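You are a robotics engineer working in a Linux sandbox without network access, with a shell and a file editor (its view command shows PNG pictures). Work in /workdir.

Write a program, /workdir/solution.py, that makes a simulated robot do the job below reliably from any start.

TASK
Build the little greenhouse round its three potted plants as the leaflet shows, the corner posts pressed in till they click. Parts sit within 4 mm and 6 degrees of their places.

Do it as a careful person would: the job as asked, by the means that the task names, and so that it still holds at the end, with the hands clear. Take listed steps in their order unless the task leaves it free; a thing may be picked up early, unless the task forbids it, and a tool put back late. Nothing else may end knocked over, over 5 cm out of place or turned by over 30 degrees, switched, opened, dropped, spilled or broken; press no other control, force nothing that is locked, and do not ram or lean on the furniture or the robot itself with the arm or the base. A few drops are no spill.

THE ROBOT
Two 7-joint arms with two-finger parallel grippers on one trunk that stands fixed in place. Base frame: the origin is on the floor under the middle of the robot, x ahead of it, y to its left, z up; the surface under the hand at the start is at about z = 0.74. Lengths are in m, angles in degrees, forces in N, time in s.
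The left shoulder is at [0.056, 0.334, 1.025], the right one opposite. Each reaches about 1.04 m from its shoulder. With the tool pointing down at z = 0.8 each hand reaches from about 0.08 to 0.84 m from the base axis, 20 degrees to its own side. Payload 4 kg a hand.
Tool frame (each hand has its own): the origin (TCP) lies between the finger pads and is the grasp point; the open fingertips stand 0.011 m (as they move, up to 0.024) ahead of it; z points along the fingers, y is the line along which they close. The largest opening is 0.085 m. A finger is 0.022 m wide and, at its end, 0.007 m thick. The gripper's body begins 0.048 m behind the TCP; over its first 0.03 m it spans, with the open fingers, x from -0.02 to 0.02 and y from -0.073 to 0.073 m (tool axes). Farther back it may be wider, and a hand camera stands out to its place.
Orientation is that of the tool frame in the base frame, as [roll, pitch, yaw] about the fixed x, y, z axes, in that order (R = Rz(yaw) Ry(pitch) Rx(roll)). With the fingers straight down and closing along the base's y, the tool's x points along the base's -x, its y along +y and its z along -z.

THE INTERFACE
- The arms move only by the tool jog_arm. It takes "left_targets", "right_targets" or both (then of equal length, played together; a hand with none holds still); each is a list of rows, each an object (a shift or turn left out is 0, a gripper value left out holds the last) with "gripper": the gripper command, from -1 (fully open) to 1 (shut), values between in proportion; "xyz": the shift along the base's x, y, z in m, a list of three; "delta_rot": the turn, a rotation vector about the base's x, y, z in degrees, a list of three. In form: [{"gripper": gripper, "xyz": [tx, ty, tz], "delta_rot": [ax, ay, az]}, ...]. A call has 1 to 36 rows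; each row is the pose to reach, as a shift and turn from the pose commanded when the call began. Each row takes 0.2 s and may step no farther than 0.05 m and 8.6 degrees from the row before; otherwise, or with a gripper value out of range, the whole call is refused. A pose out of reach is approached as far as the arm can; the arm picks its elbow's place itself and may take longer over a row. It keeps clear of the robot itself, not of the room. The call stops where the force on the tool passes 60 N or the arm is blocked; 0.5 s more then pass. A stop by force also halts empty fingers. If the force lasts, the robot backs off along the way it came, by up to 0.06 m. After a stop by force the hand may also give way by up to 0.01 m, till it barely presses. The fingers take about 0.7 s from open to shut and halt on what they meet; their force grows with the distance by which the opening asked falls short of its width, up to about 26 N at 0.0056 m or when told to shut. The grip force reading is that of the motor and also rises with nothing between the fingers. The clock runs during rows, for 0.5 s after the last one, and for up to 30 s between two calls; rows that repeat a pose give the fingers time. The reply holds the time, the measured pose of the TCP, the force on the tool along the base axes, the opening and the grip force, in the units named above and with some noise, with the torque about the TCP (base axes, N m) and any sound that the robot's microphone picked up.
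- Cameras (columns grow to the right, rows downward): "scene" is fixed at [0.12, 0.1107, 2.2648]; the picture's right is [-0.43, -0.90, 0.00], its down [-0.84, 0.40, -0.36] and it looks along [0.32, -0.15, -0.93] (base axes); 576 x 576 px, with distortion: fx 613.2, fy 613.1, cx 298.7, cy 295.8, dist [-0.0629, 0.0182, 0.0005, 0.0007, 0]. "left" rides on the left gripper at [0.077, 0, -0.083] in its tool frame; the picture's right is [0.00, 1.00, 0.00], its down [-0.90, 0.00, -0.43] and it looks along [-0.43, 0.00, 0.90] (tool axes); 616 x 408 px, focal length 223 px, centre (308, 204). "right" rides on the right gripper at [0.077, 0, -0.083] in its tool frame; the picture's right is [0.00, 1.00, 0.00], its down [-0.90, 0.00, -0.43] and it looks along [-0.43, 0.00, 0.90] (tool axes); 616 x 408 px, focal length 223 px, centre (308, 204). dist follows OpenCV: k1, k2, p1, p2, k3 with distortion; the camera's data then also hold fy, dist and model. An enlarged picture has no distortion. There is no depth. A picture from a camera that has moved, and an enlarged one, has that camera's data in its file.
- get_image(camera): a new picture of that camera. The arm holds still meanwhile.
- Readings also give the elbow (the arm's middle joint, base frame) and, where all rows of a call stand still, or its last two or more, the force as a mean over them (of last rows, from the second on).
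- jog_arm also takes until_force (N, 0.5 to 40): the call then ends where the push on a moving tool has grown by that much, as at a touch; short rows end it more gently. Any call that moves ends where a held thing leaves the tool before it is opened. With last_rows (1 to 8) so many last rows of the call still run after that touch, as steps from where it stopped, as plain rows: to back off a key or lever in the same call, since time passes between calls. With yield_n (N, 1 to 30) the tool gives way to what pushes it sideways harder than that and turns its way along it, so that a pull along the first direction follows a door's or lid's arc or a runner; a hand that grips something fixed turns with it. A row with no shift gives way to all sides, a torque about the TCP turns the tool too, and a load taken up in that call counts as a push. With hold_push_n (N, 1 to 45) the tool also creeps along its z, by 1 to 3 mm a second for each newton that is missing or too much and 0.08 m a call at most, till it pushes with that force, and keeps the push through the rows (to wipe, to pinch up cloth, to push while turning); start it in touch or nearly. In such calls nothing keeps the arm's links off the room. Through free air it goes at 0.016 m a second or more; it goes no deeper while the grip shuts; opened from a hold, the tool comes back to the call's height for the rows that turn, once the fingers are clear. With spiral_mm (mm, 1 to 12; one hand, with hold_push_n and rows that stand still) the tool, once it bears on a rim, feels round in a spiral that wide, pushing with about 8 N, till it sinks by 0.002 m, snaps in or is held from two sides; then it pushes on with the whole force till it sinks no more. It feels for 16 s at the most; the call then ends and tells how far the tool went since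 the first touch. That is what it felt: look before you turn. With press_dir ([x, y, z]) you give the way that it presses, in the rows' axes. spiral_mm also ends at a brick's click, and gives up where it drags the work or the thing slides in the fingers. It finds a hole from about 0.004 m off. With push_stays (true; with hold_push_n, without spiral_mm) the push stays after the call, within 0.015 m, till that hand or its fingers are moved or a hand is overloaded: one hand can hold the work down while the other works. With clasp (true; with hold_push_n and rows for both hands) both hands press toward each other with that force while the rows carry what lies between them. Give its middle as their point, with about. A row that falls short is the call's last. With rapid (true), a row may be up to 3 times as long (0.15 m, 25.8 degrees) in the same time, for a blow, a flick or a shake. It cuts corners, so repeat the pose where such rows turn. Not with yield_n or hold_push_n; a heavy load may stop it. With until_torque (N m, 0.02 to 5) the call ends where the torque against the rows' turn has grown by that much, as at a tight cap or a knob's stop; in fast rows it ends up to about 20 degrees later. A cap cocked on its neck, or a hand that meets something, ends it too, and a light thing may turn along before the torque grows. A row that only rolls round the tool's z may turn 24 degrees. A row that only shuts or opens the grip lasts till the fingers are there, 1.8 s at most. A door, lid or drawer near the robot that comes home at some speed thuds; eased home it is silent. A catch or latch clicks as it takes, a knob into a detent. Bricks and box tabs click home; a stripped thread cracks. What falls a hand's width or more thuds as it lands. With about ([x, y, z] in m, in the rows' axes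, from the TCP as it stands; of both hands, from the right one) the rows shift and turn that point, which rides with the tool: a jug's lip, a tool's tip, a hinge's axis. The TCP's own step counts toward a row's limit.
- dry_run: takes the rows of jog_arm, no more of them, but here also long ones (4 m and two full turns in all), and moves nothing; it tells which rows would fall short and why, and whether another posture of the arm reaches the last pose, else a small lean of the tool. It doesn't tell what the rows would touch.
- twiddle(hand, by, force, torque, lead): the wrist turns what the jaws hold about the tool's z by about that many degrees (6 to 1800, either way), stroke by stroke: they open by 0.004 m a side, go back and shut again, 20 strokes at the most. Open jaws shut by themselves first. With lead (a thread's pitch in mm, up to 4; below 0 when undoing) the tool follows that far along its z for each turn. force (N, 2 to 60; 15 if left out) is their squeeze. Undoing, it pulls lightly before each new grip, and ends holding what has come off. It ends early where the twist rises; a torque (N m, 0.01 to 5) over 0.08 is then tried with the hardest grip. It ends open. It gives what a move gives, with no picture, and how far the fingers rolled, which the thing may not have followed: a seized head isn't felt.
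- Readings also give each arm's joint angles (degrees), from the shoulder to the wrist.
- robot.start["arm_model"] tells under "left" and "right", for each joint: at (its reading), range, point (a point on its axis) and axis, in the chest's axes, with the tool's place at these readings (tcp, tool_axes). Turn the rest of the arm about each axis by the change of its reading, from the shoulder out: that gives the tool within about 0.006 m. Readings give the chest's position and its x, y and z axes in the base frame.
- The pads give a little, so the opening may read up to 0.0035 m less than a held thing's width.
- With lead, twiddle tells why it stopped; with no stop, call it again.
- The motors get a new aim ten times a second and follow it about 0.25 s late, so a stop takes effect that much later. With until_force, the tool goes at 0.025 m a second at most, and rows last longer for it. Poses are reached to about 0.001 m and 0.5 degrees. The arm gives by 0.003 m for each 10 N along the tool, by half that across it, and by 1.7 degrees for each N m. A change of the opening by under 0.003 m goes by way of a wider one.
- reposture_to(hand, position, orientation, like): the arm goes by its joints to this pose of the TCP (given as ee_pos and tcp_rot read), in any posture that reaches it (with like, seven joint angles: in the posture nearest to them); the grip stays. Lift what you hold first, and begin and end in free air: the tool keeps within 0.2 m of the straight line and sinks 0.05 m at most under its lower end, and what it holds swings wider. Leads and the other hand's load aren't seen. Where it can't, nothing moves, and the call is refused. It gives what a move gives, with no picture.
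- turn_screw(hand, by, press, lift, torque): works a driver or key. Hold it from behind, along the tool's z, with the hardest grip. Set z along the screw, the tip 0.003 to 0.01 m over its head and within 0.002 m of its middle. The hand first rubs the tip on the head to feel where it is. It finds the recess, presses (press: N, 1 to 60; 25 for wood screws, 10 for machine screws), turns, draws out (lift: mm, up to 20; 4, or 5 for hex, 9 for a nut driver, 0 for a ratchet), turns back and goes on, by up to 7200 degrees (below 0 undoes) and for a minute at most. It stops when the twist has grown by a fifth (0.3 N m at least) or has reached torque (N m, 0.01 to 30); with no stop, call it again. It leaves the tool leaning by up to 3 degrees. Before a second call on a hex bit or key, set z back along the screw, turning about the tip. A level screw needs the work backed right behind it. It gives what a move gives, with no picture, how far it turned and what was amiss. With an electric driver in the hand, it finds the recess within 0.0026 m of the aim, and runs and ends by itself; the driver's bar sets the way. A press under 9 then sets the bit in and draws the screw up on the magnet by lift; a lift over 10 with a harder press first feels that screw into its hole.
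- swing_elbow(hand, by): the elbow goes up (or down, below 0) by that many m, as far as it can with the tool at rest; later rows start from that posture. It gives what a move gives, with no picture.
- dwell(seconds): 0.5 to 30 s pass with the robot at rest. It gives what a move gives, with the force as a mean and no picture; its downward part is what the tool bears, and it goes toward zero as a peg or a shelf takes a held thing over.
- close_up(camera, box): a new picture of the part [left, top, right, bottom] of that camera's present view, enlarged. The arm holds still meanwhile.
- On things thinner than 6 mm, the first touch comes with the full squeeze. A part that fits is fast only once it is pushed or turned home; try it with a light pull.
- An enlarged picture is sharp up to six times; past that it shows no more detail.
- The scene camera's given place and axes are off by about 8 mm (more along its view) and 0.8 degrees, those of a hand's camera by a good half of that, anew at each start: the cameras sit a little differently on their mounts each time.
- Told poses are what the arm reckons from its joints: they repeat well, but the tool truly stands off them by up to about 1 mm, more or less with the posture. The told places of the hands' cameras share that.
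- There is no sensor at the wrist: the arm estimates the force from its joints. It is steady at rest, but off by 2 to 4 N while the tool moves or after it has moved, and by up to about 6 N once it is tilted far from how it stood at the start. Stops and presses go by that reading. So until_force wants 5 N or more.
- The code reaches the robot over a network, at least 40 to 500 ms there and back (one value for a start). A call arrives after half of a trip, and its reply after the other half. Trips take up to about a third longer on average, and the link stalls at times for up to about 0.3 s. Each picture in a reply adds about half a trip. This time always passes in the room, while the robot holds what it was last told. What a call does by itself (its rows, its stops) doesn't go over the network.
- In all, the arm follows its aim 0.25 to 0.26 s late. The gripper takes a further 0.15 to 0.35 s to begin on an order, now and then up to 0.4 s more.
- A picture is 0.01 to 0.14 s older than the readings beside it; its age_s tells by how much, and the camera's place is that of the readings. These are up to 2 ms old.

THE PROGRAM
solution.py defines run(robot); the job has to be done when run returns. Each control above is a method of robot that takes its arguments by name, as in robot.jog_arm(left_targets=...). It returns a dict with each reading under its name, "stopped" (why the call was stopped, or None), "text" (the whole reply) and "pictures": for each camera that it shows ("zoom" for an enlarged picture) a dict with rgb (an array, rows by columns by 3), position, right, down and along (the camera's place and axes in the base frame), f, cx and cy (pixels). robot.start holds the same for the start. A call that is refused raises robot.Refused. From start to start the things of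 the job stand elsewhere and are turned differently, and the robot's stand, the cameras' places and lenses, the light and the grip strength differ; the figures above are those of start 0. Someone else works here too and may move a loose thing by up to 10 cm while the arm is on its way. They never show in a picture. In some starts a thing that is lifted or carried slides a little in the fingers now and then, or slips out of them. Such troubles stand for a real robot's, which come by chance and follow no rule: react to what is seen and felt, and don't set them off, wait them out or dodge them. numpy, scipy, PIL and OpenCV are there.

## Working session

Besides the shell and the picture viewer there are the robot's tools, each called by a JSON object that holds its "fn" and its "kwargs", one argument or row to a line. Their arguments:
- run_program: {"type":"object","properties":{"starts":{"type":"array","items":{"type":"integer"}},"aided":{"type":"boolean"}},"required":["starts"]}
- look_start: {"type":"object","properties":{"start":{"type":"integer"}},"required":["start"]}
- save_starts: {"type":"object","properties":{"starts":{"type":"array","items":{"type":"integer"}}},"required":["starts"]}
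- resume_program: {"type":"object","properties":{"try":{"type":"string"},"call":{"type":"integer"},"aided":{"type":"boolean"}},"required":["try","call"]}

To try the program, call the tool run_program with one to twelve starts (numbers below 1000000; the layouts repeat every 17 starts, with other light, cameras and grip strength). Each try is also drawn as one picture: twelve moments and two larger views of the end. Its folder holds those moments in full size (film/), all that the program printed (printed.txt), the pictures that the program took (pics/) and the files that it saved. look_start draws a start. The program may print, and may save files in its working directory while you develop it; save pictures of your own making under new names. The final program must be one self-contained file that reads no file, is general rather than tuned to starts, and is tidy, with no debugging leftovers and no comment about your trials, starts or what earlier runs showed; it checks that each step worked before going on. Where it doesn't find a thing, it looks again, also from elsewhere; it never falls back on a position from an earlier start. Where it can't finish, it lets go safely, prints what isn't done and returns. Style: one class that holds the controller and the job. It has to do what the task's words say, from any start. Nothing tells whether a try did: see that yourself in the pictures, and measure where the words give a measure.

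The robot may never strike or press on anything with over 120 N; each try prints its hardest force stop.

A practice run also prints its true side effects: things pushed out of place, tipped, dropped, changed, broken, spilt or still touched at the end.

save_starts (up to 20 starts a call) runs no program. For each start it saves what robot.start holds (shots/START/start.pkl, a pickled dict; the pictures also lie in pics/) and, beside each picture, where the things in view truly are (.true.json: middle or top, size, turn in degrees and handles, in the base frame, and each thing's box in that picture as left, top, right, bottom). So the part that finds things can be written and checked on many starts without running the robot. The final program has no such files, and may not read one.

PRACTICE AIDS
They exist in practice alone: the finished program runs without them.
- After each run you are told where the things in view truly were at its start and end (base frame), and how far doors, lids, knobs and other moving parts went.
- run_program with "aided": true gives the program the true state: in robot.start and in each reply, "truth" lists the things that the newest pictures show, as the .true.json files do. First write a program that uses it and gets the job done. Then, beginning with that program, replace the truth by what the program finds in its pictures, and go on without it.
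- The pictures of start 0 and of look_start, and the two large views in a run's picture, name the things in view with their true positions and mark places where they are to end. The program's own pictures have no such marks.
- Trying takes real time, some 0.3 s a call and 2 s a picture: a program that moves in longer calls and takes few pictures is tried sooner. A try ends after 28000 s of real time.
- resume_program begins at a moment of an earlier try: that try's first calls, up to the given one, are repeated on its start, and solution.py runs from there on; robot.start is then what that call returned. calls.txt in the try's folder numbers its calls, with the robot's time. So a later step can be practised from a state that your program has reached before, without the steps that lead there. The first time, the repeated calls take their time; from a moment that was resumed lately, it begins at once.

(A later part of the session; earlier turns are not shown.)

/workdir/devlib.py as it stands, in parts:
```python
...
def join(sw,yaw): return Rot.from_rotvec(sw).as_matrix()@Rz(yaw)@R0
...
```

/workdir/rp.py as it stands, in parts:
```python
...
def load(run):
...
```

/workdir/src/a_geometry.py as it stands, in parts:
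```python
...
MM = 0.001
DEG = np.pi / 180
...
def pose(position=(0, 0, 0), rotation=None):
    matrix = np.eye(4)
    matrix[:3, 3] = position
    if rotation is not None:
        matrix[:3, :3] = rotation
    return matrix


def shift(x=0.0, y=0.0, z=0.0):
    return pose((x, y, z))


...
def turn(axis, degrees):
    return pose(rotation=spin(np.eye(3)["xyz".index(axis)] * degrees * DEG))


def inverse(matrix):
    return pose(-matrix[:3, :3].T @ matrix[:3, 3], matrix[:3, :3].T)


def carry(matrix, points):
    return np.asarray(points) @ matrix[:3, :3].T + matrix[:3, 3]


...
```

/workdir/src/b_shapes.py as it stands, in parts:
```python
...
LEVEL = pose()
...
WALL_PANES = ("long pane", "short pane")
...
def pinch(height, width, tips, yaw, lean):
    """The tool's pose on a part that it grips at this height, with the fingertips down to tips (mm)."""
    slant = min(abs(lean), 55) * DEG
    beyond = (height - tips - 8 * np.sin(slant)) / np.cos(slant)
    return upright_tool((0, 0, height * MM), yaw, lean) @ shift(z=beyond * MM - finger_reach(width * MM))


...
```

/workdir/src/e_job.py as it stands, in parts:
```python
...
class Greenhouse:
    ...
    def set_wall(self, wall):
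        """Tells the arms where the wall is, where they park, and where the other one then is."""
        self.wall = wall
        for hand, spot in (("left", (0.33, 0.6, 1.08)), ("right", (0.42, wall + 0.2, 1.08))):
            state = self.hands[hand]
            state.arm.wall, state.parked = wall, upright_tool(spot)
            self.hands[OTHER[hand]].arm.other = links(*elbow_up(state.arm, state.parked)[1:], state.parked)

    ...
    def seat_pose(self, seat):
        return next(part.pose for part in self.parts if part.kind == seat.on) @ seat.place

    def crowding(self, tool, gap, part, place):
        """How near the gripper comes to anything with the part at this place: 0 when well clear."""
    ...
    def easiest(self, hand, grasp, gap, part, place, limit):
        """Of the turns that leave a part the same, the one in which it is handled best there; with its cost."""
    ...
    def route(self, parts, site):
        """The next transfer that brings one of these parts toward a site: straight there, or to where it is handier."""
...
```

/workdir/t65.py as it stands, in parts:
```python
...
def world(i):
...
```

```bash
cd /workdir && cat t65.py t9.py mkdrop.sh droptail.py droptail2.txt; cat devlib.py | head -60; cat devtail.py | tail -12; nproc; ls runs | tr '\n' ' '
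```

```text
# plans for fallen parts
from cs import *
def world(i):
    run,c=pickle.load(open('v/fallen.pkl','rb'))[i]
    g,V,C,log=load2(run); part,views=setup(g,V,c); g.set_wall(g.base.pose[1,3]-.625)
    for v in views: v.lenience=.45
    g.look_round=lambda *a: views; g.examine(part)
    for p in g.parts:
        if p.placed and p.kind!='base':
            s=min([s for s in g.seats if s.kind==p.kind],key=lambda s:np.linalg.norm((g.seat_pose(s)-p.pose)[:3,3])); s.part=p
    seat=[s for s in g.seats if s.kind==part.kind and not s.part][0]
    return run,c,g,part,seat
def one(i):
    run,c,g,p,seat=world(i); t=time.time()
    if not any(q is p for q in g.parts): return f'{i} {run} {p.kind} ghost'
    r=g.route([p],g.seat_pose(seat)); m=carry(p.pose,mid(g,p.kind))-g.base.pose[:3,3]
    return f"{i} {run} {p.kind} {m.round(3)} t{tilt(p.pose):.0f} "+(f"{r.hand} {r.cost:.0f} gap {r.way.gap*1000:.0f} skew {tilt(r.way.swing):.0f} lean {tilt(r.way.grasp@DOWN):.0f} x {r.way.grasp[0,3]*1000:.0f} tool {tilt(r.start@r.way.swing@r.way.grasp@DOWN):.0f} crowd {g.crowding(r.start@r.way.swing@r.way.grasp,r.way.gap,p,r.start):.0f} {'' if r.final else 'STAGE'}" if r else 'NONE')+f" {time.time()-t:.0f}s"
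if __name__=='__main__':
    from multiprocessing import Pool
    for r in Pool(2).imap(one,[int(a) for a in sys.argv[1:]] or range(len(pickle.load(open('v/fallen.pkl','rb'))))): print(r,flush=True)
# offline planner test on true layouts
from t3 import *
def world(s):
    start=pickle.load(open(f'shots/{s}/start.pkl','rb')); g=Greenhouse(Record(start=start)); L=layout(s)
    post=np.mean([t['centre'] for t in L if t['name']=='corner post'],0)
    bx=round((post[0]-.108-.575)/.05)*.05+.575; by=round((post[1]-.295+.015)/.05)*.05-.015
    g.base=Record(kind='base',pose=shift(bx,by,.762)@turn('z',-90),placed=True,plant=None); g.parts=[g.base]; g.set_wall(by-.625)
    for t in L:
        k=KIND.get(t['name'])
        if k and k!='base':
            c=g.shapes[k].corners; mid=(c.min(0)+c.max(0))/2; R=turn('z',t['yaw'])
            if t['tilt']>30: R=R@(turn('y',80.3) if k=='pot' else turn('x',49))
            g.parts.append(Record(kind=k,pose=pose(t['centre'])@R@pose(-mid),placed=False,plant=t['name'][7:] if k=='pot' else None))
    f=f'v/parts{s}.pkl'
    if os.path.exists(f):
        for k,T,pl in pickle.load(open(f,'rb')):
            for p in g.parts:
                if p.kind==k and p.plant==pl and tilt(T)>30: p.pose=T
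    return g
def one(s):
    g=world(s); out=[]; t=time.time()
    for seat in g.seats:
      while not seat.part:
        try: p=g.plan(seat)
        except Setback as e:
            out.append(f'{seat.name}: FAIL'); p=Record(part=[q for q in g.parts if q.kind==seat.kind and not q.placed and q.plant==seat.plant][0],end=g.seat_pose(seat),final=True)
        else:
            a,b=p.start@p.way.grasp,p.end@p.way.grasp
            if p.cost>6 or not p.final or tilt(p.start)>20: out.append(f"{seat.name} {p.hand[0].upper()}{p.cost:.0f}({tilt(p.way.grasp@DOWN):.0f}) y{swing_and_yaw(a)[1]:.0f}>{swing_and_yaw(b)[1]:.0f} t{tilt(a@DOWN):.0f}>{tilt(b@DOWN):.0f}"+('' if p.final else f' STAGE {p.end[:3,3]}')+';')
        p.part.pose=p.end
        if p.final: p.part.placed=True; seat.part=p.part
    return f'{s} {g.base.pose[:2,3]} {time.time()-t:.0f}s '+' '.join(out)
if __name__=='__main__':
    from multiprocessing import Pool
    for r in Pool(2).imap(one,[int(a) for a in sys.argv[1:]] or range(17)): print(r,flush=True)
#!/bin/bash
cd /workdir; (sed '/^import sys/,$d' devtail.py; echo "WHICH=lambda r: $1"; cat droptail2.txt) > droptail.py; ./build.sh droptail.py


# ---- dev
import pickle,time,builtins
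_out=open('dev.txt','w')
def dprint(*a): builtins.print(*a,file=_out,flush=True)
class Rec:
    def __init__(s,robot): s._r=robot; s.start=robot.start; s.Refused=robot.Refused; s.log=[]; s.t0=time.time()
    def __getattr__(s,name):
        def call(**kw):
            try: r=getattr(s._r,name)(**kw)
            except s.Refused as e: s.log.append((name,kw,str(e))); dprint('  REFUSED',name,e); raise
            s.log.append((name,kw,{**r,'pictures':{k:{a:b for a,b in p.items() if a!='rgb'} for k,p in r['pictures'].items()}}))
            x=[l for l in r['text'].split('\n') if not l.startswith(('left_','right_','chest','time_s')) and 'joints allow' not in l and 'stops so far' not in l] if name!='close_up' else []
            if x or name not in('jog_arm','close_up'): dprint(f'  #{len(s.log)} t={r.get("time_s")}',name,x)
            return r
        return call
    def save(s): pickle.dump((s.start,s.log),open('log.pkl','wb')); dprint('real time',round(time.time()-s.t0))
_K={'potted ruby houseleek':'pot','potted white ghost plant':'pot','potted golden sedum':'pot','long wall pane':'long pane','short wall pane':'short pane','roof frame':'frame','roof pane':'roof pane','ridge cap':'cap','corner post':'post','slate base':'base'}
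np.set_printoptions(precision=1,suppress=True,linewidth=200)
_S=np.array([1000]*3+[57.3]*3)
_fit_pose=fit_pose
_fits=[]
def fit_pose(shape,guess,views,sigma,blockers=()):
    f=_fit_pose(shape,guess,views,sigma,blockers); f.guess=guess; _fits.append(f); del _fits[:-12]; return f
class Dev(Greenhouse):
    def tag(s): return f'#{len(s.robot.log)} t={s.reading["time_s"]:.0f}'
    def find_wall(s): super().find_wall(); dprint(s.tag(),'survey wall',s.wall)
    def examine(s,part):
        before=part.pose
        try: super().examine(part)
        finally:
            n=len(s.robot.log); V=[i+1 for i in range(n) if s.robot.log[i][0]=='close_up'][-3:]
            s.robot.cases.append(dict(who='examine',kind=part.kind,guess=before,calls=V,others=[(p.kind,p.pose,p.placed) for p in s.parts if p is not part],mounts={h:(x.mount,x.gain) for h,x in s.hands.items()}))
            dprint(s.tag(),'survey examine',part.kind,[(round(tilt(f.pose)),round(f.quality*100),round(f.agreement*100)) for f in _fits[-1-len(KINDS[part.kind].alike):]],s.err(part,Record(truth=[t for i in V for t in s.robot.log[i-1][2].get('truth') or []])))
    def look(s,hand,points,margin=.015,lenience=.45):
        v=super().look(hand,points,margin,lenience); v.call=len(s.robot.log); v.truth=s.robot.log[-1][2].get('truth'); v.track=offset(s.hands[hand].goal,v.tool)*_S; return v
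    def err(s,part,view):
        T=view.truth or []
        if isinstance(T,dict): T=[t for x in T.values() for t in x]
        c=s.shapes[part.kind].corners; m=carry(part.pose,(c.min(0)+c.max(0))/2)
        t=min([t for t in T if _K.get(t['name'])==part.kind],key=lambda t:np.linalg.norm(m-t['centre']),default=None)
        if not t: return ''
        per=360/KINDS[part.kind].turns
        return f"err {(m-t['centre'])*1000} yaw {(heading(part.pose)-t['yaw']+per/2)%per-per/2 if part.kind!='pot' else 0:.1f} tilt {tilt(part.pose):.1f}/{t['tilt']}"
    def measure(s,part,views,sigma,yaws=(0,)):
        before=part.pose; who=sys._getframe(1).f_code.co_name
        s.robot.cases.append(dict(who=who,kind=part.kind,guess=before,sigma=sigma,yaws=yaws,calls=[v.call for v in views],others=[(p.kind,p.pose,p.placed) for p in s.parts if p is not part],mounts={h:(x.mount,x.gain) for h,x in s.hands.items()}))
        try: super().measure(part,views,sigma,yaws)
        finally: dprint(f'  {who} #{views[-1].call} n{len(views)} q {max(f.quality for f in _fits[-len(yaws):]):.2f} step {offset(before,part.pose)*_S} {s.err(part,views[-1])} track {views[-1].track}')
    def measure_hold(s,views):
        view=views[0]; st=s.hands[view.hand]; part=st.load; before=part.pose
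        for f in _fits[-len(views):]: dprint(f'    site q {f.quality:.2f} {offset(f.guess,f.pose)*_S}')
        s.robot.cases.append(dict(who='aim',kind=part.kind,guess=before,sigma=None,yaws=None,calls=[v.call for v in views],cameras=[v.camera for v in views],others=[(p.kind,p.pose,p.placed) for p in s.parts if p is not part],mounts={h:(x.mount,x.gain) for h,x in s.hands.items()}))
        try: super().measure_hold(views)
        finally: dprint(f'  aim #{view.call} n{len(views)} q {max(f.quality for f in _fits[-7:]):.2f} step {offset(before,part.pose)*_S} {s.err(part,view)} track {view.track} qs',[round(f.agreement*100) for f in _fits[-7:]])
    def plan(s,seat):
        p=super().plan(seat); dprint(f'{s.tag()} {seat.name}: {p.hand} cost {p.cost:.1f} lean {tilt(p.way.grasp@DOWN):.0f} yaw {swing_and_yaw(p.start@p.way.swing@p.way.grasp)[1]:.0f}>{swing_and_yaw(p.end@p.way.grasp)[1]:.0f}{f" SKEW {tilt(p.way.swing):.0f}" if tilt(p.way.swing)>1 else ""} from {p.start[:3,3]*1000} {"" if p.final else "STAGE"}'); return p
    def take(s,hand,part,way):
        try: super().take(hand,part,way)
        finally:
            if tilt(way.swing)>1: dprint('  SCOOP',[(r[hand+'_finger_gap'],r[hand+'_wrist_force'],r['stopped']) for n,k,r in s.robot.log[-5:] if n=='jog_arm' and isinstance(r,dict)])
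    def sight(s,hand,seat,points):
        s.seen=super().sight(hand,seat,points); return s.seen
    def inspect(s,hand,seat,part,place):
        try: super().inspect(hand,seat,part,place)
        finally:
            m=pose(s.shapes[part.kind].corners.mean(0)); V=s.seen[0]
            dprint(f'  inspect #{V[0].call} {part.kind} n{len(V)} q',[round(f.quality*100) for f in _fits[-2:]],'a',[round(f.agreement*100) for f in _fits[-2:]],'off',offset(s.seen[1]@place@m,part.pose@m)*_S,s.err(part,V[0]))
    def press(s,hand,home,kind):
        r=super().press(hand,home,kind); dprint(f'    rest {(s.tool(hand)-home)[:3,3]*1000} F {s.reading[hand+"_wrist_force"]} {s.sounds} {"" if r else "FAILED"}'); return r
    def survey(s):
        super().survey(); dprint(s.tag(),'survey',' '.join(f'{p.kind}{(p.pose[:3,3]*1000).round().astype(int)}' for p in s.parts if not p.placed))
    def recover(s,seat): dprint(s.tag(),"SETBACK",sys.exc_info()[1]); super().recover(seat)
WHICH=lambda r: [int(r.integers(7,11))]

class Dropper(Dev):
    """drops parts once on their way, and goes on past seats that fail"""
    def jog(s,hand,rows,gap=None,**o):
        k=getattr(s,'drop',None)
        if k is None or not s.hands[hand].load or len(rows)<6: return super().jog(hand,rows,gap,**o)
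        k=max(3,min(33,int(k*len(rows)))); dprint('DROP at row',k,'of',len(rows))
        s.drop=None; st=s.hands[hand]; rows=(rows+rows[-1:]*3)[:k+3]
        g=1-2*(s.gap(hand)+.008)/.085
        T=[{"xyz":(r-st.goal)[:3,3].tolist(),"gripper":1.0 if i<k-2 else g,"delta_rot":(rotvec(r[:3,:3]@st.goal[:3,:3].T)/DEG).tolist()} for i,r in enumerate(rows)]
        s.reading=s.robot.jog_arm(**{hand+'_targets':T}); st.gap=0
        s.reading=s.robot.jog_arm(**{hand+'_targets':[{"gripper":1.0}]*3}); st.goal=s.tool(hand)
        return True
    def put(s,hand,seat,place):
        if any(seat is x for x in s.todo):
            s.todo=[x for x in s.todo if x is not seat]; s.drop=s.rng.uniform(.35,.9)
        super().put(hand,seat,place)
    def survey(s):
        super().survey()
        L=[r.get('truth') or [] for n,k,r in s.robot.log[-30:] if isinstance(r,dict)]
        T={tuple(t['centre']):t for l in L for t in l if t['name'] in _K and t['tilt']>8}
        dprint('TILTED',[(t['name'][:10],t['centre'],t['tilt']) for t in T.values()],'FOUND',[(p.kind,carry(p.pose,s.shapes[p.kind].corners.mean(0)).round(3).tolist(),round(tilt(p.pose))) for p in s.parts if not p.placed and tilt(p.pose)>8])
    def overviews(s):
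        s.V=super().overviews(); return s.V
    def look_round(s,spot,points,margin,away,lenience):
        V=super().look_round(spot,points,margin,away,lenience)
        if not lenience: s.robot.cases.append(dict(who='drop',kind=s.fall.kind,guess=pose(spot),fall=s.fall,calls=[v.call for v in s.V+V],others=[(p.kind,p.pose,p.placed) for p in s.parts],mounts={h:(x.mount,x.gain) for h,x in s.hands.items()}))
        return V
    def build(s):
        s.rng=np.random.default_rng(int(s.robot.start['pictures']['scene']['rgb'].sum()))
        s.todo=[s.seats[i] for i in WHICH(s.rng)]; surveyed=False
        for seat in s.seats:
            setbacks=0
            if not s.todo and not getattr(s,'open',0): break
            s.open=any(seat is x for x in s.todo)
            while not seat.part and setbacks<5:
                try:
                    if not surveyed: s.survey(); surveyed=True
                    s.advance(seat)
                except (Setback,s.robot.Refused) as e:
                    setbacks+=1; surveyed=False; s.recover(seat)
            if s.open or not seat.part: print(seat.name,'ok' if seat.part else 'LOST',setbacks); dprint('RESULT',seat.name,bool(seat.part),setbacks)
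            s.open=0
            if not seat.part and seat.kind!='pot': break
import sys
def run(robot):
    robot=Rec(robot); robot.cases=[]
    try: Dropper(robot).build()
    finally: robot.save(); pickle.dump(robot.cases,open('cases.pkl','wb'))

class Dropper(Dev):
    """drops parts once on their way, and goes on past seats that fail"""
    def jog(s,hand,rows,gap=None,**o):
        k=getattr(s,'drop',None)
        if k is None or not s.hands[hand].load or len(rows)<6: return super().jog(hand,rows,gap,**o)
        k=max(3,min(33,int(k*len(rows)))); dprint('DROP at row',k,'of',len(rows))
        s.drop=None; st=s.hands[hand]; rows=(rows+rows[-1:]*3)[:k+3]
        g=1-2*(s.gap(hand)+.008)/.085
        T=[{"xyz":(r-st.goal)[:3,3].tolist(),"gripper":1.0 if i<k-2 else g,"delta_rot":(rotvec(r[:3,:3]@st.goal[:3,:3].T)/DEG).tolist()} for i,r in enumerate(rows)]
        s.reading=s.robot.jog_arm(**{hand+'_targets':T}); st.gap=0
        s.reading=s.robot.jog_arm(**{hand+'_targets':[{"gripper":1.0}]*3}); st.goal=s.tool(hand)
        return True
    def put(s,hand,seat,place):
        if any(seat is x for x in s.todo):
            s.todo=[x for x in s.todo if x is not seat]; s.drop=s.rng.uniform(.35,.9)
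        super().put(hand,seat,place)
    def survey(s):
        super().survey()
        L=[r.get('truth') or [] for n,k,r in s.robot.log[-30:] if isinstance(r,dict)]
        T={tuple(t['centre']):t for l in L for t in l if t['name'] in _K and t['tilt']>8}
        dprint('TILTED',[(t['name'][:10],t['centre'],t['tilt']) for t in T.values()],'FOUND',[(p.kind,carry(p.pose,s.shapes[p.kind].corners.mean(0)).round(3).tolist(),round(tilt(p.pose))) for p in s.parts if not p.placed and tilt(p.pose)>8])
    def overviews(s):
        s.V=super().overviews(); return s.V
    def look_round(s,spot,points,margin,away,lenience):
        V=super().look_round(spot,points,margin,away,lenience)
        if not lenience: s.robot.cases.append(dict(who='drop',kind=s.fall.kind,guess=pose(spot),fall=s.fall,calls=[v.call for v in s.V+V],others=[(p.kind,p.pose,p.placed) for p in s.parts],mounts={h:(x.mount,x.gain) for h,x in s.hands.items()}))
        return V
    def build(s):
        s.rng=np.random.default_rng(int(s.robot.start['pictures']['scene']['rgb'].sum()))
        s.todo=[s.seats[i] for i in WHICH(s.rng)]; surveyed=False
        for seat in s.seats:
            setbacks=0
            if not s.todo and not getattr(s,'open',0): break
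            s.open=any(seat is x for x in s.todo)
            while not seat.part and setbacks<5:
                try:
                    if not surveyed: s.survey(); surveyed=True
                    s.advance(seat)
                except (Setback,s.robot.Refused) as e:
                    setbacks+=1; surveyed=False; s.recover(seat)
            if s.open or not seat.part: print(seat.name,'ok' if seat.part else 'LOST',setbacks); dprint('RESULT',seat.name,bool(seat.part),setbacks)
            s.open=0
            if not seat.part and seat.kind!='pot': break
import sys
def run(robot):
    robot=Rec(robot); robot.cases=[]
    try: Dropper(robot).build()
    finally: robot.save(); pickle.dump(robot.cases,open('cases.pkl','wb'))
import numpy as np, cv2, pickle
from scipy.spatial.transform import Rotation as Rot
np.set_printoptions(precision=4,suppress=True,linewidth=200)
R0=np.diag([1.,-1.,-1.])
def Rz(a): return Rot.from_euler('z',a,degrees=True).as_matrix()
def Ry(a): return Rot.from_euler('y',a,degrees=True).as_matrix()
def Rx(a): return Rot.from_euler('x',a,degrees=True).as_matrix()
def ori(yaw,lean=0): return Rz(yaw)@R0@Ry(lean)   # lean>0: fingers point toward the camera side
CAMP=np.array([0.077,0,-0.083]); CAMA=np.array([-0.43,0,0.903])
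def split(R):
    z=R[:,2]; ax=np.cross([0,0,-1.],z); s=np.linalg.norm(ax)
    sw=ax/s*np.arctan2(s,-z[2]) if s>1e-9 else np.zeros(3)
    x=Rot.from_rotvec(-sw).apply(R[:,0]); return sw,np.degrees(np.arctan2(x[1],x[0]))
def join(sw,yaw): return Rot.from_rotvec(sw).as_matrix()@Rz(yaw)@R0
class Dev:
    def __init__(s,robot):
        s.r=robot; s.last=robot.start; s.cmd={}; s.grip={'left':-1,'right':-1}; s.pics={}; s.yaw={}
        for h in ('left','right'):
            s.cmd[h]=s.pose(h); y=split(s.cmd[h][1])[1]; q7=s.last[h+'_joint angles'][6]*(-1 if h=='left' else 1)
            s.yaw[h]=y+360*round((q7-y)/360)
    def pose(s,h):
        return np.array(s.last[h+'_ee_pos']),Rot.from_euler('xyz',s.last[h+'_tcp_rot'],degrees=True).as_matrix()
    def move(s,h,p=None,R=None,grip=None,step=0.04,hold=0,v=False,**kw):
        p0,Ra=s.cmd[h]
        p=p0 if p is None else np.array(p,float); R=Ra if R is None else R
        s0,y0=split(Ra); y0+=360*round((s.yaw[h]-y0)/360); s1,y1=split(R)
        n=int(max(1,np.ceil(np.linalg.norm(p-p0)/step),np.ceil(np.hypot(np.degrees(np.linalg.norm(s1-s0))*1.2,y1-y0)/7.5)))
        if grip is not None: s.grip[h]=grip
        rows=[]
        for k in range(1,n+1):
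            t=k/n; Rk=join(s0+(s1-s0)*t,y0+(y1-y0)*t)
            rows.append((p0+(p-p0)*t,Rk))
        rows+=[rows[-1]]*hold
        while rows:
            part,rows=rows[:20 if len(rows)>30 or abs(y1-y0)>150 else 36],rows[20 if len(rows)>30 or abs(y1-y0)>150 else 36:]
            p0,Ra=s.cmd[h]
            T=[{'xyz':(a-p0).tolist(),'delta_rot':Rot.from_matrix(B@Ra.T).as_rotvec(degrees=True).tolist(),'gripper':s.grip[h]} for a,B in part]
            s.last=s.r.jog_arm(**{h+'_targets':T},**kw)
            s.cmd[h]=part[-1]
            q,Q=s.pose(h)
            if s.last['stopped'] or np.linalg.norm(q-part[-1][0])>0.01 or 'hold_push_n' in kw:
                s.cmd[h]=(q,Q if np.linalg.norm(Rot.from_matrix(Q@R.T).as_rotvec(degrees=True))>1.5 else R); v=True; break
        y=split(s.cmd[h][1])[1]; s.yaw[h]=y
        L=s.last
        print(h[0],'to',p.round(4),'err',((q-p)*1000).round(1),Rot.from_matrix(Q@R.T).as_rotvec(degrees=True).round(2),'F',L[h+'_wrist_force'],'gap',L[h+'_finger_gap'],'q',np.round(L[h+'_joint angles']),'elb',L[h+'_elbow'],L['stopped'])
        if v: print('   ',[l for l in L['text'].split('\n') if not l.startswith(('left_','right_','chest','time_s'))])
        return s.last
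    def aim(s,h,target,R,dist):
        return s.move(h,np.array(target)-R@CAMA*dist-R@CAMP,R,hold=1)
    def zoom(s,h,target,half,name):
        p,R=s.pose(h); c=p+R@CAMP
        d=R.T@(np.array(target)-c); z=d@CAMA
        u=308+223*d[1]/z; v=204+223*(d@np.array([-0.903,0,-0.43]))/z
        w=min(308,max(223*half/z,51)); hh=w*408/616
        u=np.clip(u,w,616-w); v=np.clip(v,hh,408-hh)
        box=[int(u-w),int(v-hh),int(u+w),int(v+hh)]
        r=s.r.close_up(camera=h,box=box); P=r['pictures']['zoom']
        cv2.imwrite(name+'.png',P['rgb'][:,:,::-1]); P=dict(P); P['tool']=(p,R); P['hand']=h; P['gap']=s.last[h+'_finger_gap']; P['truth']=r.get('truth'); s.pics[name]=P
        print('  ',name,box,P['f'],R.T@(P['position']-p),R.T@P['along'],R.T@P['right'])
    def view(s,h,target,R,dist,half,name):
            m=pose(s.shapes[part.kind].corners.mean(0)); V=s.seen[0]
            dprint(f'  inspect #{V[0].call} {part.kind} n{len(V)} q',[round(f.quality*100) for f in _fits[-2:]],'a',[round(f.agreement*100) for f in _fits[-2:]],'off',offset(s.seen[1]@place@m,part.pose@m)*_S,s.err(part,V[0]))
    def press(s,hand,home,kind):
        r=super().press(hand,home,kind); dprint(f'    rest {(s.tool(hand)-home)[:3,3]*1000} F {s.reading[hand+"_wrist_force"]} {s.sounds} {"" if r else "FAILED"}'); return r
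    def survey(s):
        super().survey(); dprint(s.tag(),'survey',' '.join(f'{p.kind}{(p.pose[:3,3]*1000).round().astype(int)}' for p in s.parts if not p.placed))
    def recover(s,seat): dprint(s.tag(),"SETBACK",sys.exc_info()[1]); super().recover(seat)
import sys
def run(robot):
    robot=Rec(robot); robot.cases=[]
    try: Dev(robot).build()
    finally: robot.save(); pickle.dump(robot.cases,open('cases.pkl','wb'))
2
002_start4 003_start4 004_start4 005_start4 006_start0 006_start1 006_start10 006_start11 006_start12 006_start2 006_start3 006_start5 006_start6 006_start7 006_start8 006_start9 007_start0 007_start1 007_start10 007_start12 007_start13 007_start14 007_start15 007_start16 007_start2 007_start4 007_start8 007_start9 008_start17 008_start18 008_start19 008_start22 008_start24 008_start25 008_start26 008_start27 008_start28 008_start29 008_start30 008_start31 009_start3 009_start4 009_start5 010_start0 010_start1 010_start10 010_start11 010_start12 010_start13 010_start16 010_start2 010_start6 010_start7 010_start8 010_start9 011_start48 011_start49 011_start50 012_start34 012_start35 012_start36 012_start37 012_start38 012_start39 012_start40 012_start41 012_start44 012_start45 012_start46 012_start47 013_start42 013_start43 013_start51 013_start52 013_start53 013_start55 013_start61 013_start62 013_start63 013_start64 013_start66 013_start67 014_start68 014_start69 014_start70 014_start71 014_start73 014_start81 015_start101 015_start102 015_start103 015_start104 015_start105 015_start106 015_start107 015_start108 015_start112 015_start115 015_start116 015_start129 016_start200 016_start201 016_start202 016_start203 016_start205 016_start207 017_start208 017_start209 017_start210 017_start211 017_start212 017_start213 017_start214 017_start215 017_start216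 017_start217 017_start218 017_start219 018_start14 019_start220 019_start221 019_start222 019_start223 019_start224 019_start225 019_start226 019_start227 020_start231 020_start232 020_start233 020_start234 020_start235 020_start236 020_start237 020_start238 021_start240 021_start241 021_start242 021_start243 021_start244 021_start245 022_start300 022_start301 022_start302 022_start303 022_start304 022_start305 022_start306 022_start307 022_start308 022_start309 022_start310 022_start316 023_start305 024_start305 025_start305 026_start305 027_start305 028_start305 029_start305 030_start305 031_start323 031_start324 031_start325 031_start326 031_start327 031_start328 031_start329 031_start333 031_start334 031_start335 031_start338 031_start339 032_start323 
```

```bash
cd /workdir && for d in runs/0{06,07,08,09,10,11,12,13,14,15,22,31}_*; do s=$(grep -h "slipped\|not where\|shifted\|met some\|cleanly\|Not done" $d/printed.txt | cut -c1-70 | uniq | head -4 | tr '\n' '|'); [ -n "$s" ] && echo "$d: $s"; done; cat cs.py | head -40; cat > t70.py <<'E'
from t65 import *
def w(i):
    run,c,g,p,seat=world(i)
    return dict(name=f'{i} {run}',start=g.robot.start,parts=[(q.kind,q.pose,q.placed,getattr(q,'plant',None),q is p) for q in g.parts],seat=[s is seat for s in g.seats].index(True),table=g.table)
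if __name__=='__main__':
    from multiprocessing import Pool
    W=Pool(2).map(w,range(len(pickle.load(open('v/fallen.pkl','rb')))))
    for x in W: x['start']={**x['start'],'pictures':{k:x['start']['pictures'][k] for k in('left','right')}}
    pickle.dump(W,open('v/worlds.pkl','wb')); print(len(W))
E
cp bak/solution031.py solution.py; time python3 t70.py
```

```text
runs/009_start4: right wall pane: it is not where it was expected|near roof pane: the fingers met something on their way to it|
runs/010_start1: Not done: near roof pane, ridge cap|
runs/010_start10: Not done: ridge cap|
runs/010_start12: left wall pane: it is not where it was expected|Not done: left wall pane, far wall pane, near wall pane, roof frame, f|
runs/010_start16: Not done: roof frame, far roof pane, near roof pane, ridge cap|
runs/010_start2: potted ruby houseleek: it is not where it was expected|ridge cap: it is not where it was expected|Not done: ridge cap|
runs/010_start6: potted white ghost plant: it is not where it was expected|far roof pane: it has shifted in the fingers|near roof pane: it has shifted in the fingers|
runs/010_start7: left wall pane: it is not where it was expected|
runs/010_start8: roof frame: the fingers met something on their way to it|
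runs/010_start9: near roof pane: it has shifted in the fingers|
runs/012_start36: potted ruby houseleek: it is not where it was expected|near wall pane: it slipped out of the fingers|
runs/012_start38: potted white ghost plant: it is not where it was expected|
runs/012_start44: Not done: ridge cap|
runs/013_start61: right wall pane: it slipped out of the fingers|left wall pane: it is not where it was expected|Not done: left wall pane, far wall pane, near wall pane, roof frame, f|
runs/013_start62: potted ruby houseleek: it is not where it was expected|
runs/013_start66: potted golden sedum: the fingers met something on their way to it|
runs/015_start102: left wall pane: it slipped out of the fingers|
runs/022_start301: potted ruby houseleek: it is not where it was expected|
runs/022_start305: ridge cap: it is not where it was expected|Not done: ridge cap|
runs/031_start323: ridge cap: it is not where it was expected|Not done: ridge cap|
runs/031_start324: roof frame: the fingers met something on their way to it|
runs/031_start334: roof frame: it slipped out of the fingers|
runs/031_start335: right wall pane: it slipped out of the fingers|
runs/031_start339: potted white ghost plant: it is not where it was expected|left wall pane: it slipped out of the fingers|left wall pane: it did not come up cleanly in the fingers|Not done: left wall pane, far wall pane, near wall pane, roof frame, f|
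# replay of recorded measure cases
import os; os.environ['OMP_NUM_THREADS']=os.environ['OPENBLAS_NUM_THREADS']='1'
from rp import *
cv2.setNumThreads(1)
def load2(run):
    d=f'/workdir/runs/{run}'; start,log=pickle.load(open(d+'/log.pkl','rb'))[:2]
    g=Greenhouse(Record(start=start)); files=sorted(glob.glob(d+'/pics/*_zoom.png'),key=lambda f:int(f.split('/')[-1].split('_')[0])); V={}; files=files[len(files)-sum(n=='close_up' and isinstance(r,dict) for n,k,r in log):]
    for i,(n,k,r) in enumerate(log):
        if not isinstance(r,dict): continue
        if n=='close_up':
            f=files.pop(0); h=k['camera']; P=r['pictures']['zoom']; tool=g.tool(h)
            V[i+1]=Record(hand=h,tool=tool,gap=g.gap(h),focal=P['f'],centre=np.array([P['cx'],P['cy']]),call=i+1,file=f,lenience=0,truth=r.get('truth'))
        elif 'left_ee_pos' in r: g.reading=r
    return g,V,pickle.load(open(d+'/cases.pkl','rb')),log
def setup(g,V,c):
    for h,(m,gain) in c['mounts'].items(): g.hands[h].mount,g.hands[h].gain=m,gain
    g.parts=[Record(kind=k,pose=T,placed=p,plant=None) for k,T,p in c['others']]; g.base=g.parts[0]; g.table=g.base.pose[2,3]-.022
    part=Record(kind=c['kind'],pose=c['guess'],placed=False,plant=None); g.parts.append(part); views=[]
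    for n in c['calls']:
        v=Record(**vars(V[n])); v.rgb=cv2.imread(v.file)[:,:,::-1].copy(); v.gripper=(bulk(gripper_solids(v.gap)[:7]),v.tool); views.append(g.develop(v))
    return part,views
def mid(g,kind): c=g.shapes[kind].corners; return (c.min(0)+c.max(0))/2
def truth(g,kind,T,view):
    L=view.truth or []
    if isinstance(L,dict): L=[t for x in L.values() for t in x]
    m=carry(T,mid(g,kind))
    return min([t for t in L if KIND.get(t['name'])==kind],key=lambda t:np.linalg.norm(m-t['centre']),default=None)
def err(g,kind,T,view):
    t=truth(g,kind,T,view)
    return (carry(T,mid(g,kind))-t['centre'])*1000 if t else np.full(3,np.nan)
def crop(im,v,pts,k,w=300,h=400):
    px=project(v,pts); m=np.clip((px.min(0)+px.max(0))/2*k,(w/2,h/2),(616*k-w/2,408*k-h/2)).astype(int)
    return im[m[1]-h//2:m[1]+h//2,m[0]-w//2:m[0]+w//2]
43
real	0m13.170s
user	0m23.432s
sys	0m0.342s
```

```bash
cd /workdir && cat > w.py <<'E'
import os; os.environ['OMP_NUM_THREADS']=os.environ['OPENBLAS_NUM_THREADS']='1'
import pickle,time,sys,glob
exec(''.join(open(f).read() for f in sorted(glob.glob('/workdir/src/*.py'))))
cv2.setNumThreads(1); np.set_printoptions(precision=3,suppress=True,linewidth=200)
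W=pickle.load(open('/workdir/v/worlds.pkl','rb'))
def world(i):
    x=W[i]; g=Greenhouse(Record(start=x['start'])); g.table=x['table']
    g.parts=[Record(kind=k,pose=T,placed=p,plant=pl,examined=True,me=me) for k,T,p,pl,me in x['parts']]; g.base=g.parts[0]; g.set_wall(g.base.pose[1,3]-.625)
    return g,next((p for p in g.parts if p.me),None),g.seats[x['seat']]
def mid(g,kind): c=g.shapes[kind].corners; return (c.min(0)+c.max(0))/2
E
cat > t71.py <<'E'
from w import *
def spare(kind):
    half=94.5 if kind=='long pane' else 49.5; out=[]
    side=shift(z=46.5*MM)@turn('y',90)@shift(z=(half-93)*MM)
    for name,E,h in(('top',LEVEL,half),('side',side,46.5)):
        for skew,along,lean,(height,tips) in product((-57,-45,-33,-20,0,20,33,45,57),np.linspace(-(h-6),h-6,5 if h<60 else 9),(-30,-15,0,15,30,45),((87,80),)):
            span=13*MM*np.tan(skew*DEG)
            out.append(Record(name=f'{name} skew {skew} along {along:.0f} lean {lean}',cost=(skew/25)**2+(lean/30)**2,gap=abs(span)+.013,grasp=E@shift(x=along*MM)@pinch(height,3,tips,0,lean),swing=E@shift(z=93*MM)@turn('x',skew)@shift(y=-span/2,z=-93*MM)@inverse(E)))
    return sorted(out,key=lambda w:w.cost)
def one(i):
    g,p,seat=world(i)
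    if p is None or p.kind not in WALL_PANES: return None
    t=time.time(); r=g.route([p],g.seat_pose(seat)); t1=time.time()-t; m=carry(p.pose,mid(g,p.kind))-g.base.pose[:3,3]
    best=(40,None)
    for w,h in product(spare(p.kind),g.hands):
        if w.cost>best[0]: break
        c,tw=g.easiest(h,w.swing@w.grasp,w.gap,p,p.pose,best[0]-w.cost)
        if tw is not None: best=(c+w.cost,f'{h} {w.name} crowd {g.crowding(p.pose@tw@w.swing@w.grasp,w.gap,p,p.pose@tw):.0f}')
    return f"{W[i]['name']} {p.kind} {m.round(3)} normal z {p.pose[2,1]:.2f} now: "+(f"{r.cost:.0f} crowd {g.crowding(r.start@r.way.swing@r.way.grasp,r.way.gap,p,r.start):.0f}" if r else 'NONE')+f" {t1:.0f}s; pick {best[0]:.0f} {best[1]} {time.time()-t-t1:.0f}s"
if __name__=='__main__':
    from multiprocessing import Pool
    for r in Pool(2).imap(one,[int(a) for a in sys.argv[1:]] or range(len(W))):
        if r: print(r,flush=True)
E
time python3 t71.py
```

```text
16 017_start208 long pane [0.01  0.283 0.015] normal z 0.97 now: 21 crowd 2 2s; pick 5 left side skew 45 along -40 lean -15 crowd 0 4s
19 017_start212 long pane [-0.157  0.009 -0.01 ] normal z -0.99 now: 19 crowd 1 3s; pick 7 left top skew -57 along -44 lean -15 crowd 0 9s
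24 017_start217 long pane [0.044 0.308 0.008] normal z 1.00 now: 11 crowd 0 2s; pick 5 right top skew -45 along 22 lean 0 crowd 0 5s
25 017_start218 short pane [-0.054  0.261  0.011] normal z 1.00 now: NONE 2s; pick 6 left side skew -45 along 0 lean 0 crowd 0 4s
26 017_start219 short pane [0.044 0.222 0.037] normal z -0.26 now: NONE 2s; pick 1 left side skew 20 along 40 lean 0 crowd 0 1s
27 019_start220 long pane [ 0.102  0.054 -0.005] normal z -0.97 now: NONE 6s; pick 30 left top skew 20 along 88 lean 0 crowd 13 11s
28 019_start221 short pane [-0.113  0.127 -0.005] normal z -0.97 now: 11 crowd 0 1s; pick 5 left top skew 45 along 22 lean 15 crowd 0 3s
29 019_start225 long pane [-0.008  0.201  0.011] normal z 1.00 now: 11 crowd 0 2s; pick 5 left side skew 45 along -40 lean 0 crowd 0 5s
30 019_start226 long pane [0.037 0.215 0.029] normal z 0.41 now: 14 crowd 0 2s; pick 1 left top skew 20 along 44 lean 0 crowd 0 1s
31 019_start226 long pane [-0.111  0.055 -0.007] normal z -0.97 now: NONE 5s; pick 13 left side skew -57 along 0 lean 30 crowd 4 11s
32 019_start227 long pane [ 0.12  -0.139 -0.013] normal z 1.00 now: NONE 5s; pick 10 right side skew -57 along 40 lean 15 crowd 4 10s
34 021_start240 short pane [-0.008  0.199  0.031] normal z 0.23 now: 15 crowd 0 2s; pick 0 left side skew 0 along 20 lean 0 crowd 0 0s
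35 021_start241 short pane [-0.005  0.163  0.025] normal z 0.56 now: 22 crowd 3 2s; pick 1 left side skew 20 along 0 lean -15 crowd 0 1s
37 021_start242 short pane [-0.03   0.161  0.008] normal z -0.99 now: 15 crowd 0 3s; pick 4 right side skew 33 along 20 lean 15 crowd 0 3s
38 021_start243 long pane [0.057 0.188 0.084] normal z 0.03 now: 1 crowd 0 1s; pick 1 left top skew 0 along -88 lean -15 crowd 0 1s
39 021_start244 long pane [-0.04   0.138  0.015] normal z -0.60 now: 15 crowd 0 4s; pick 1 left top skew 0 along -88 lean 0 crowd 0 0s
real	1m1.560s
user	1m59.000s
sys	0m0.142s
```

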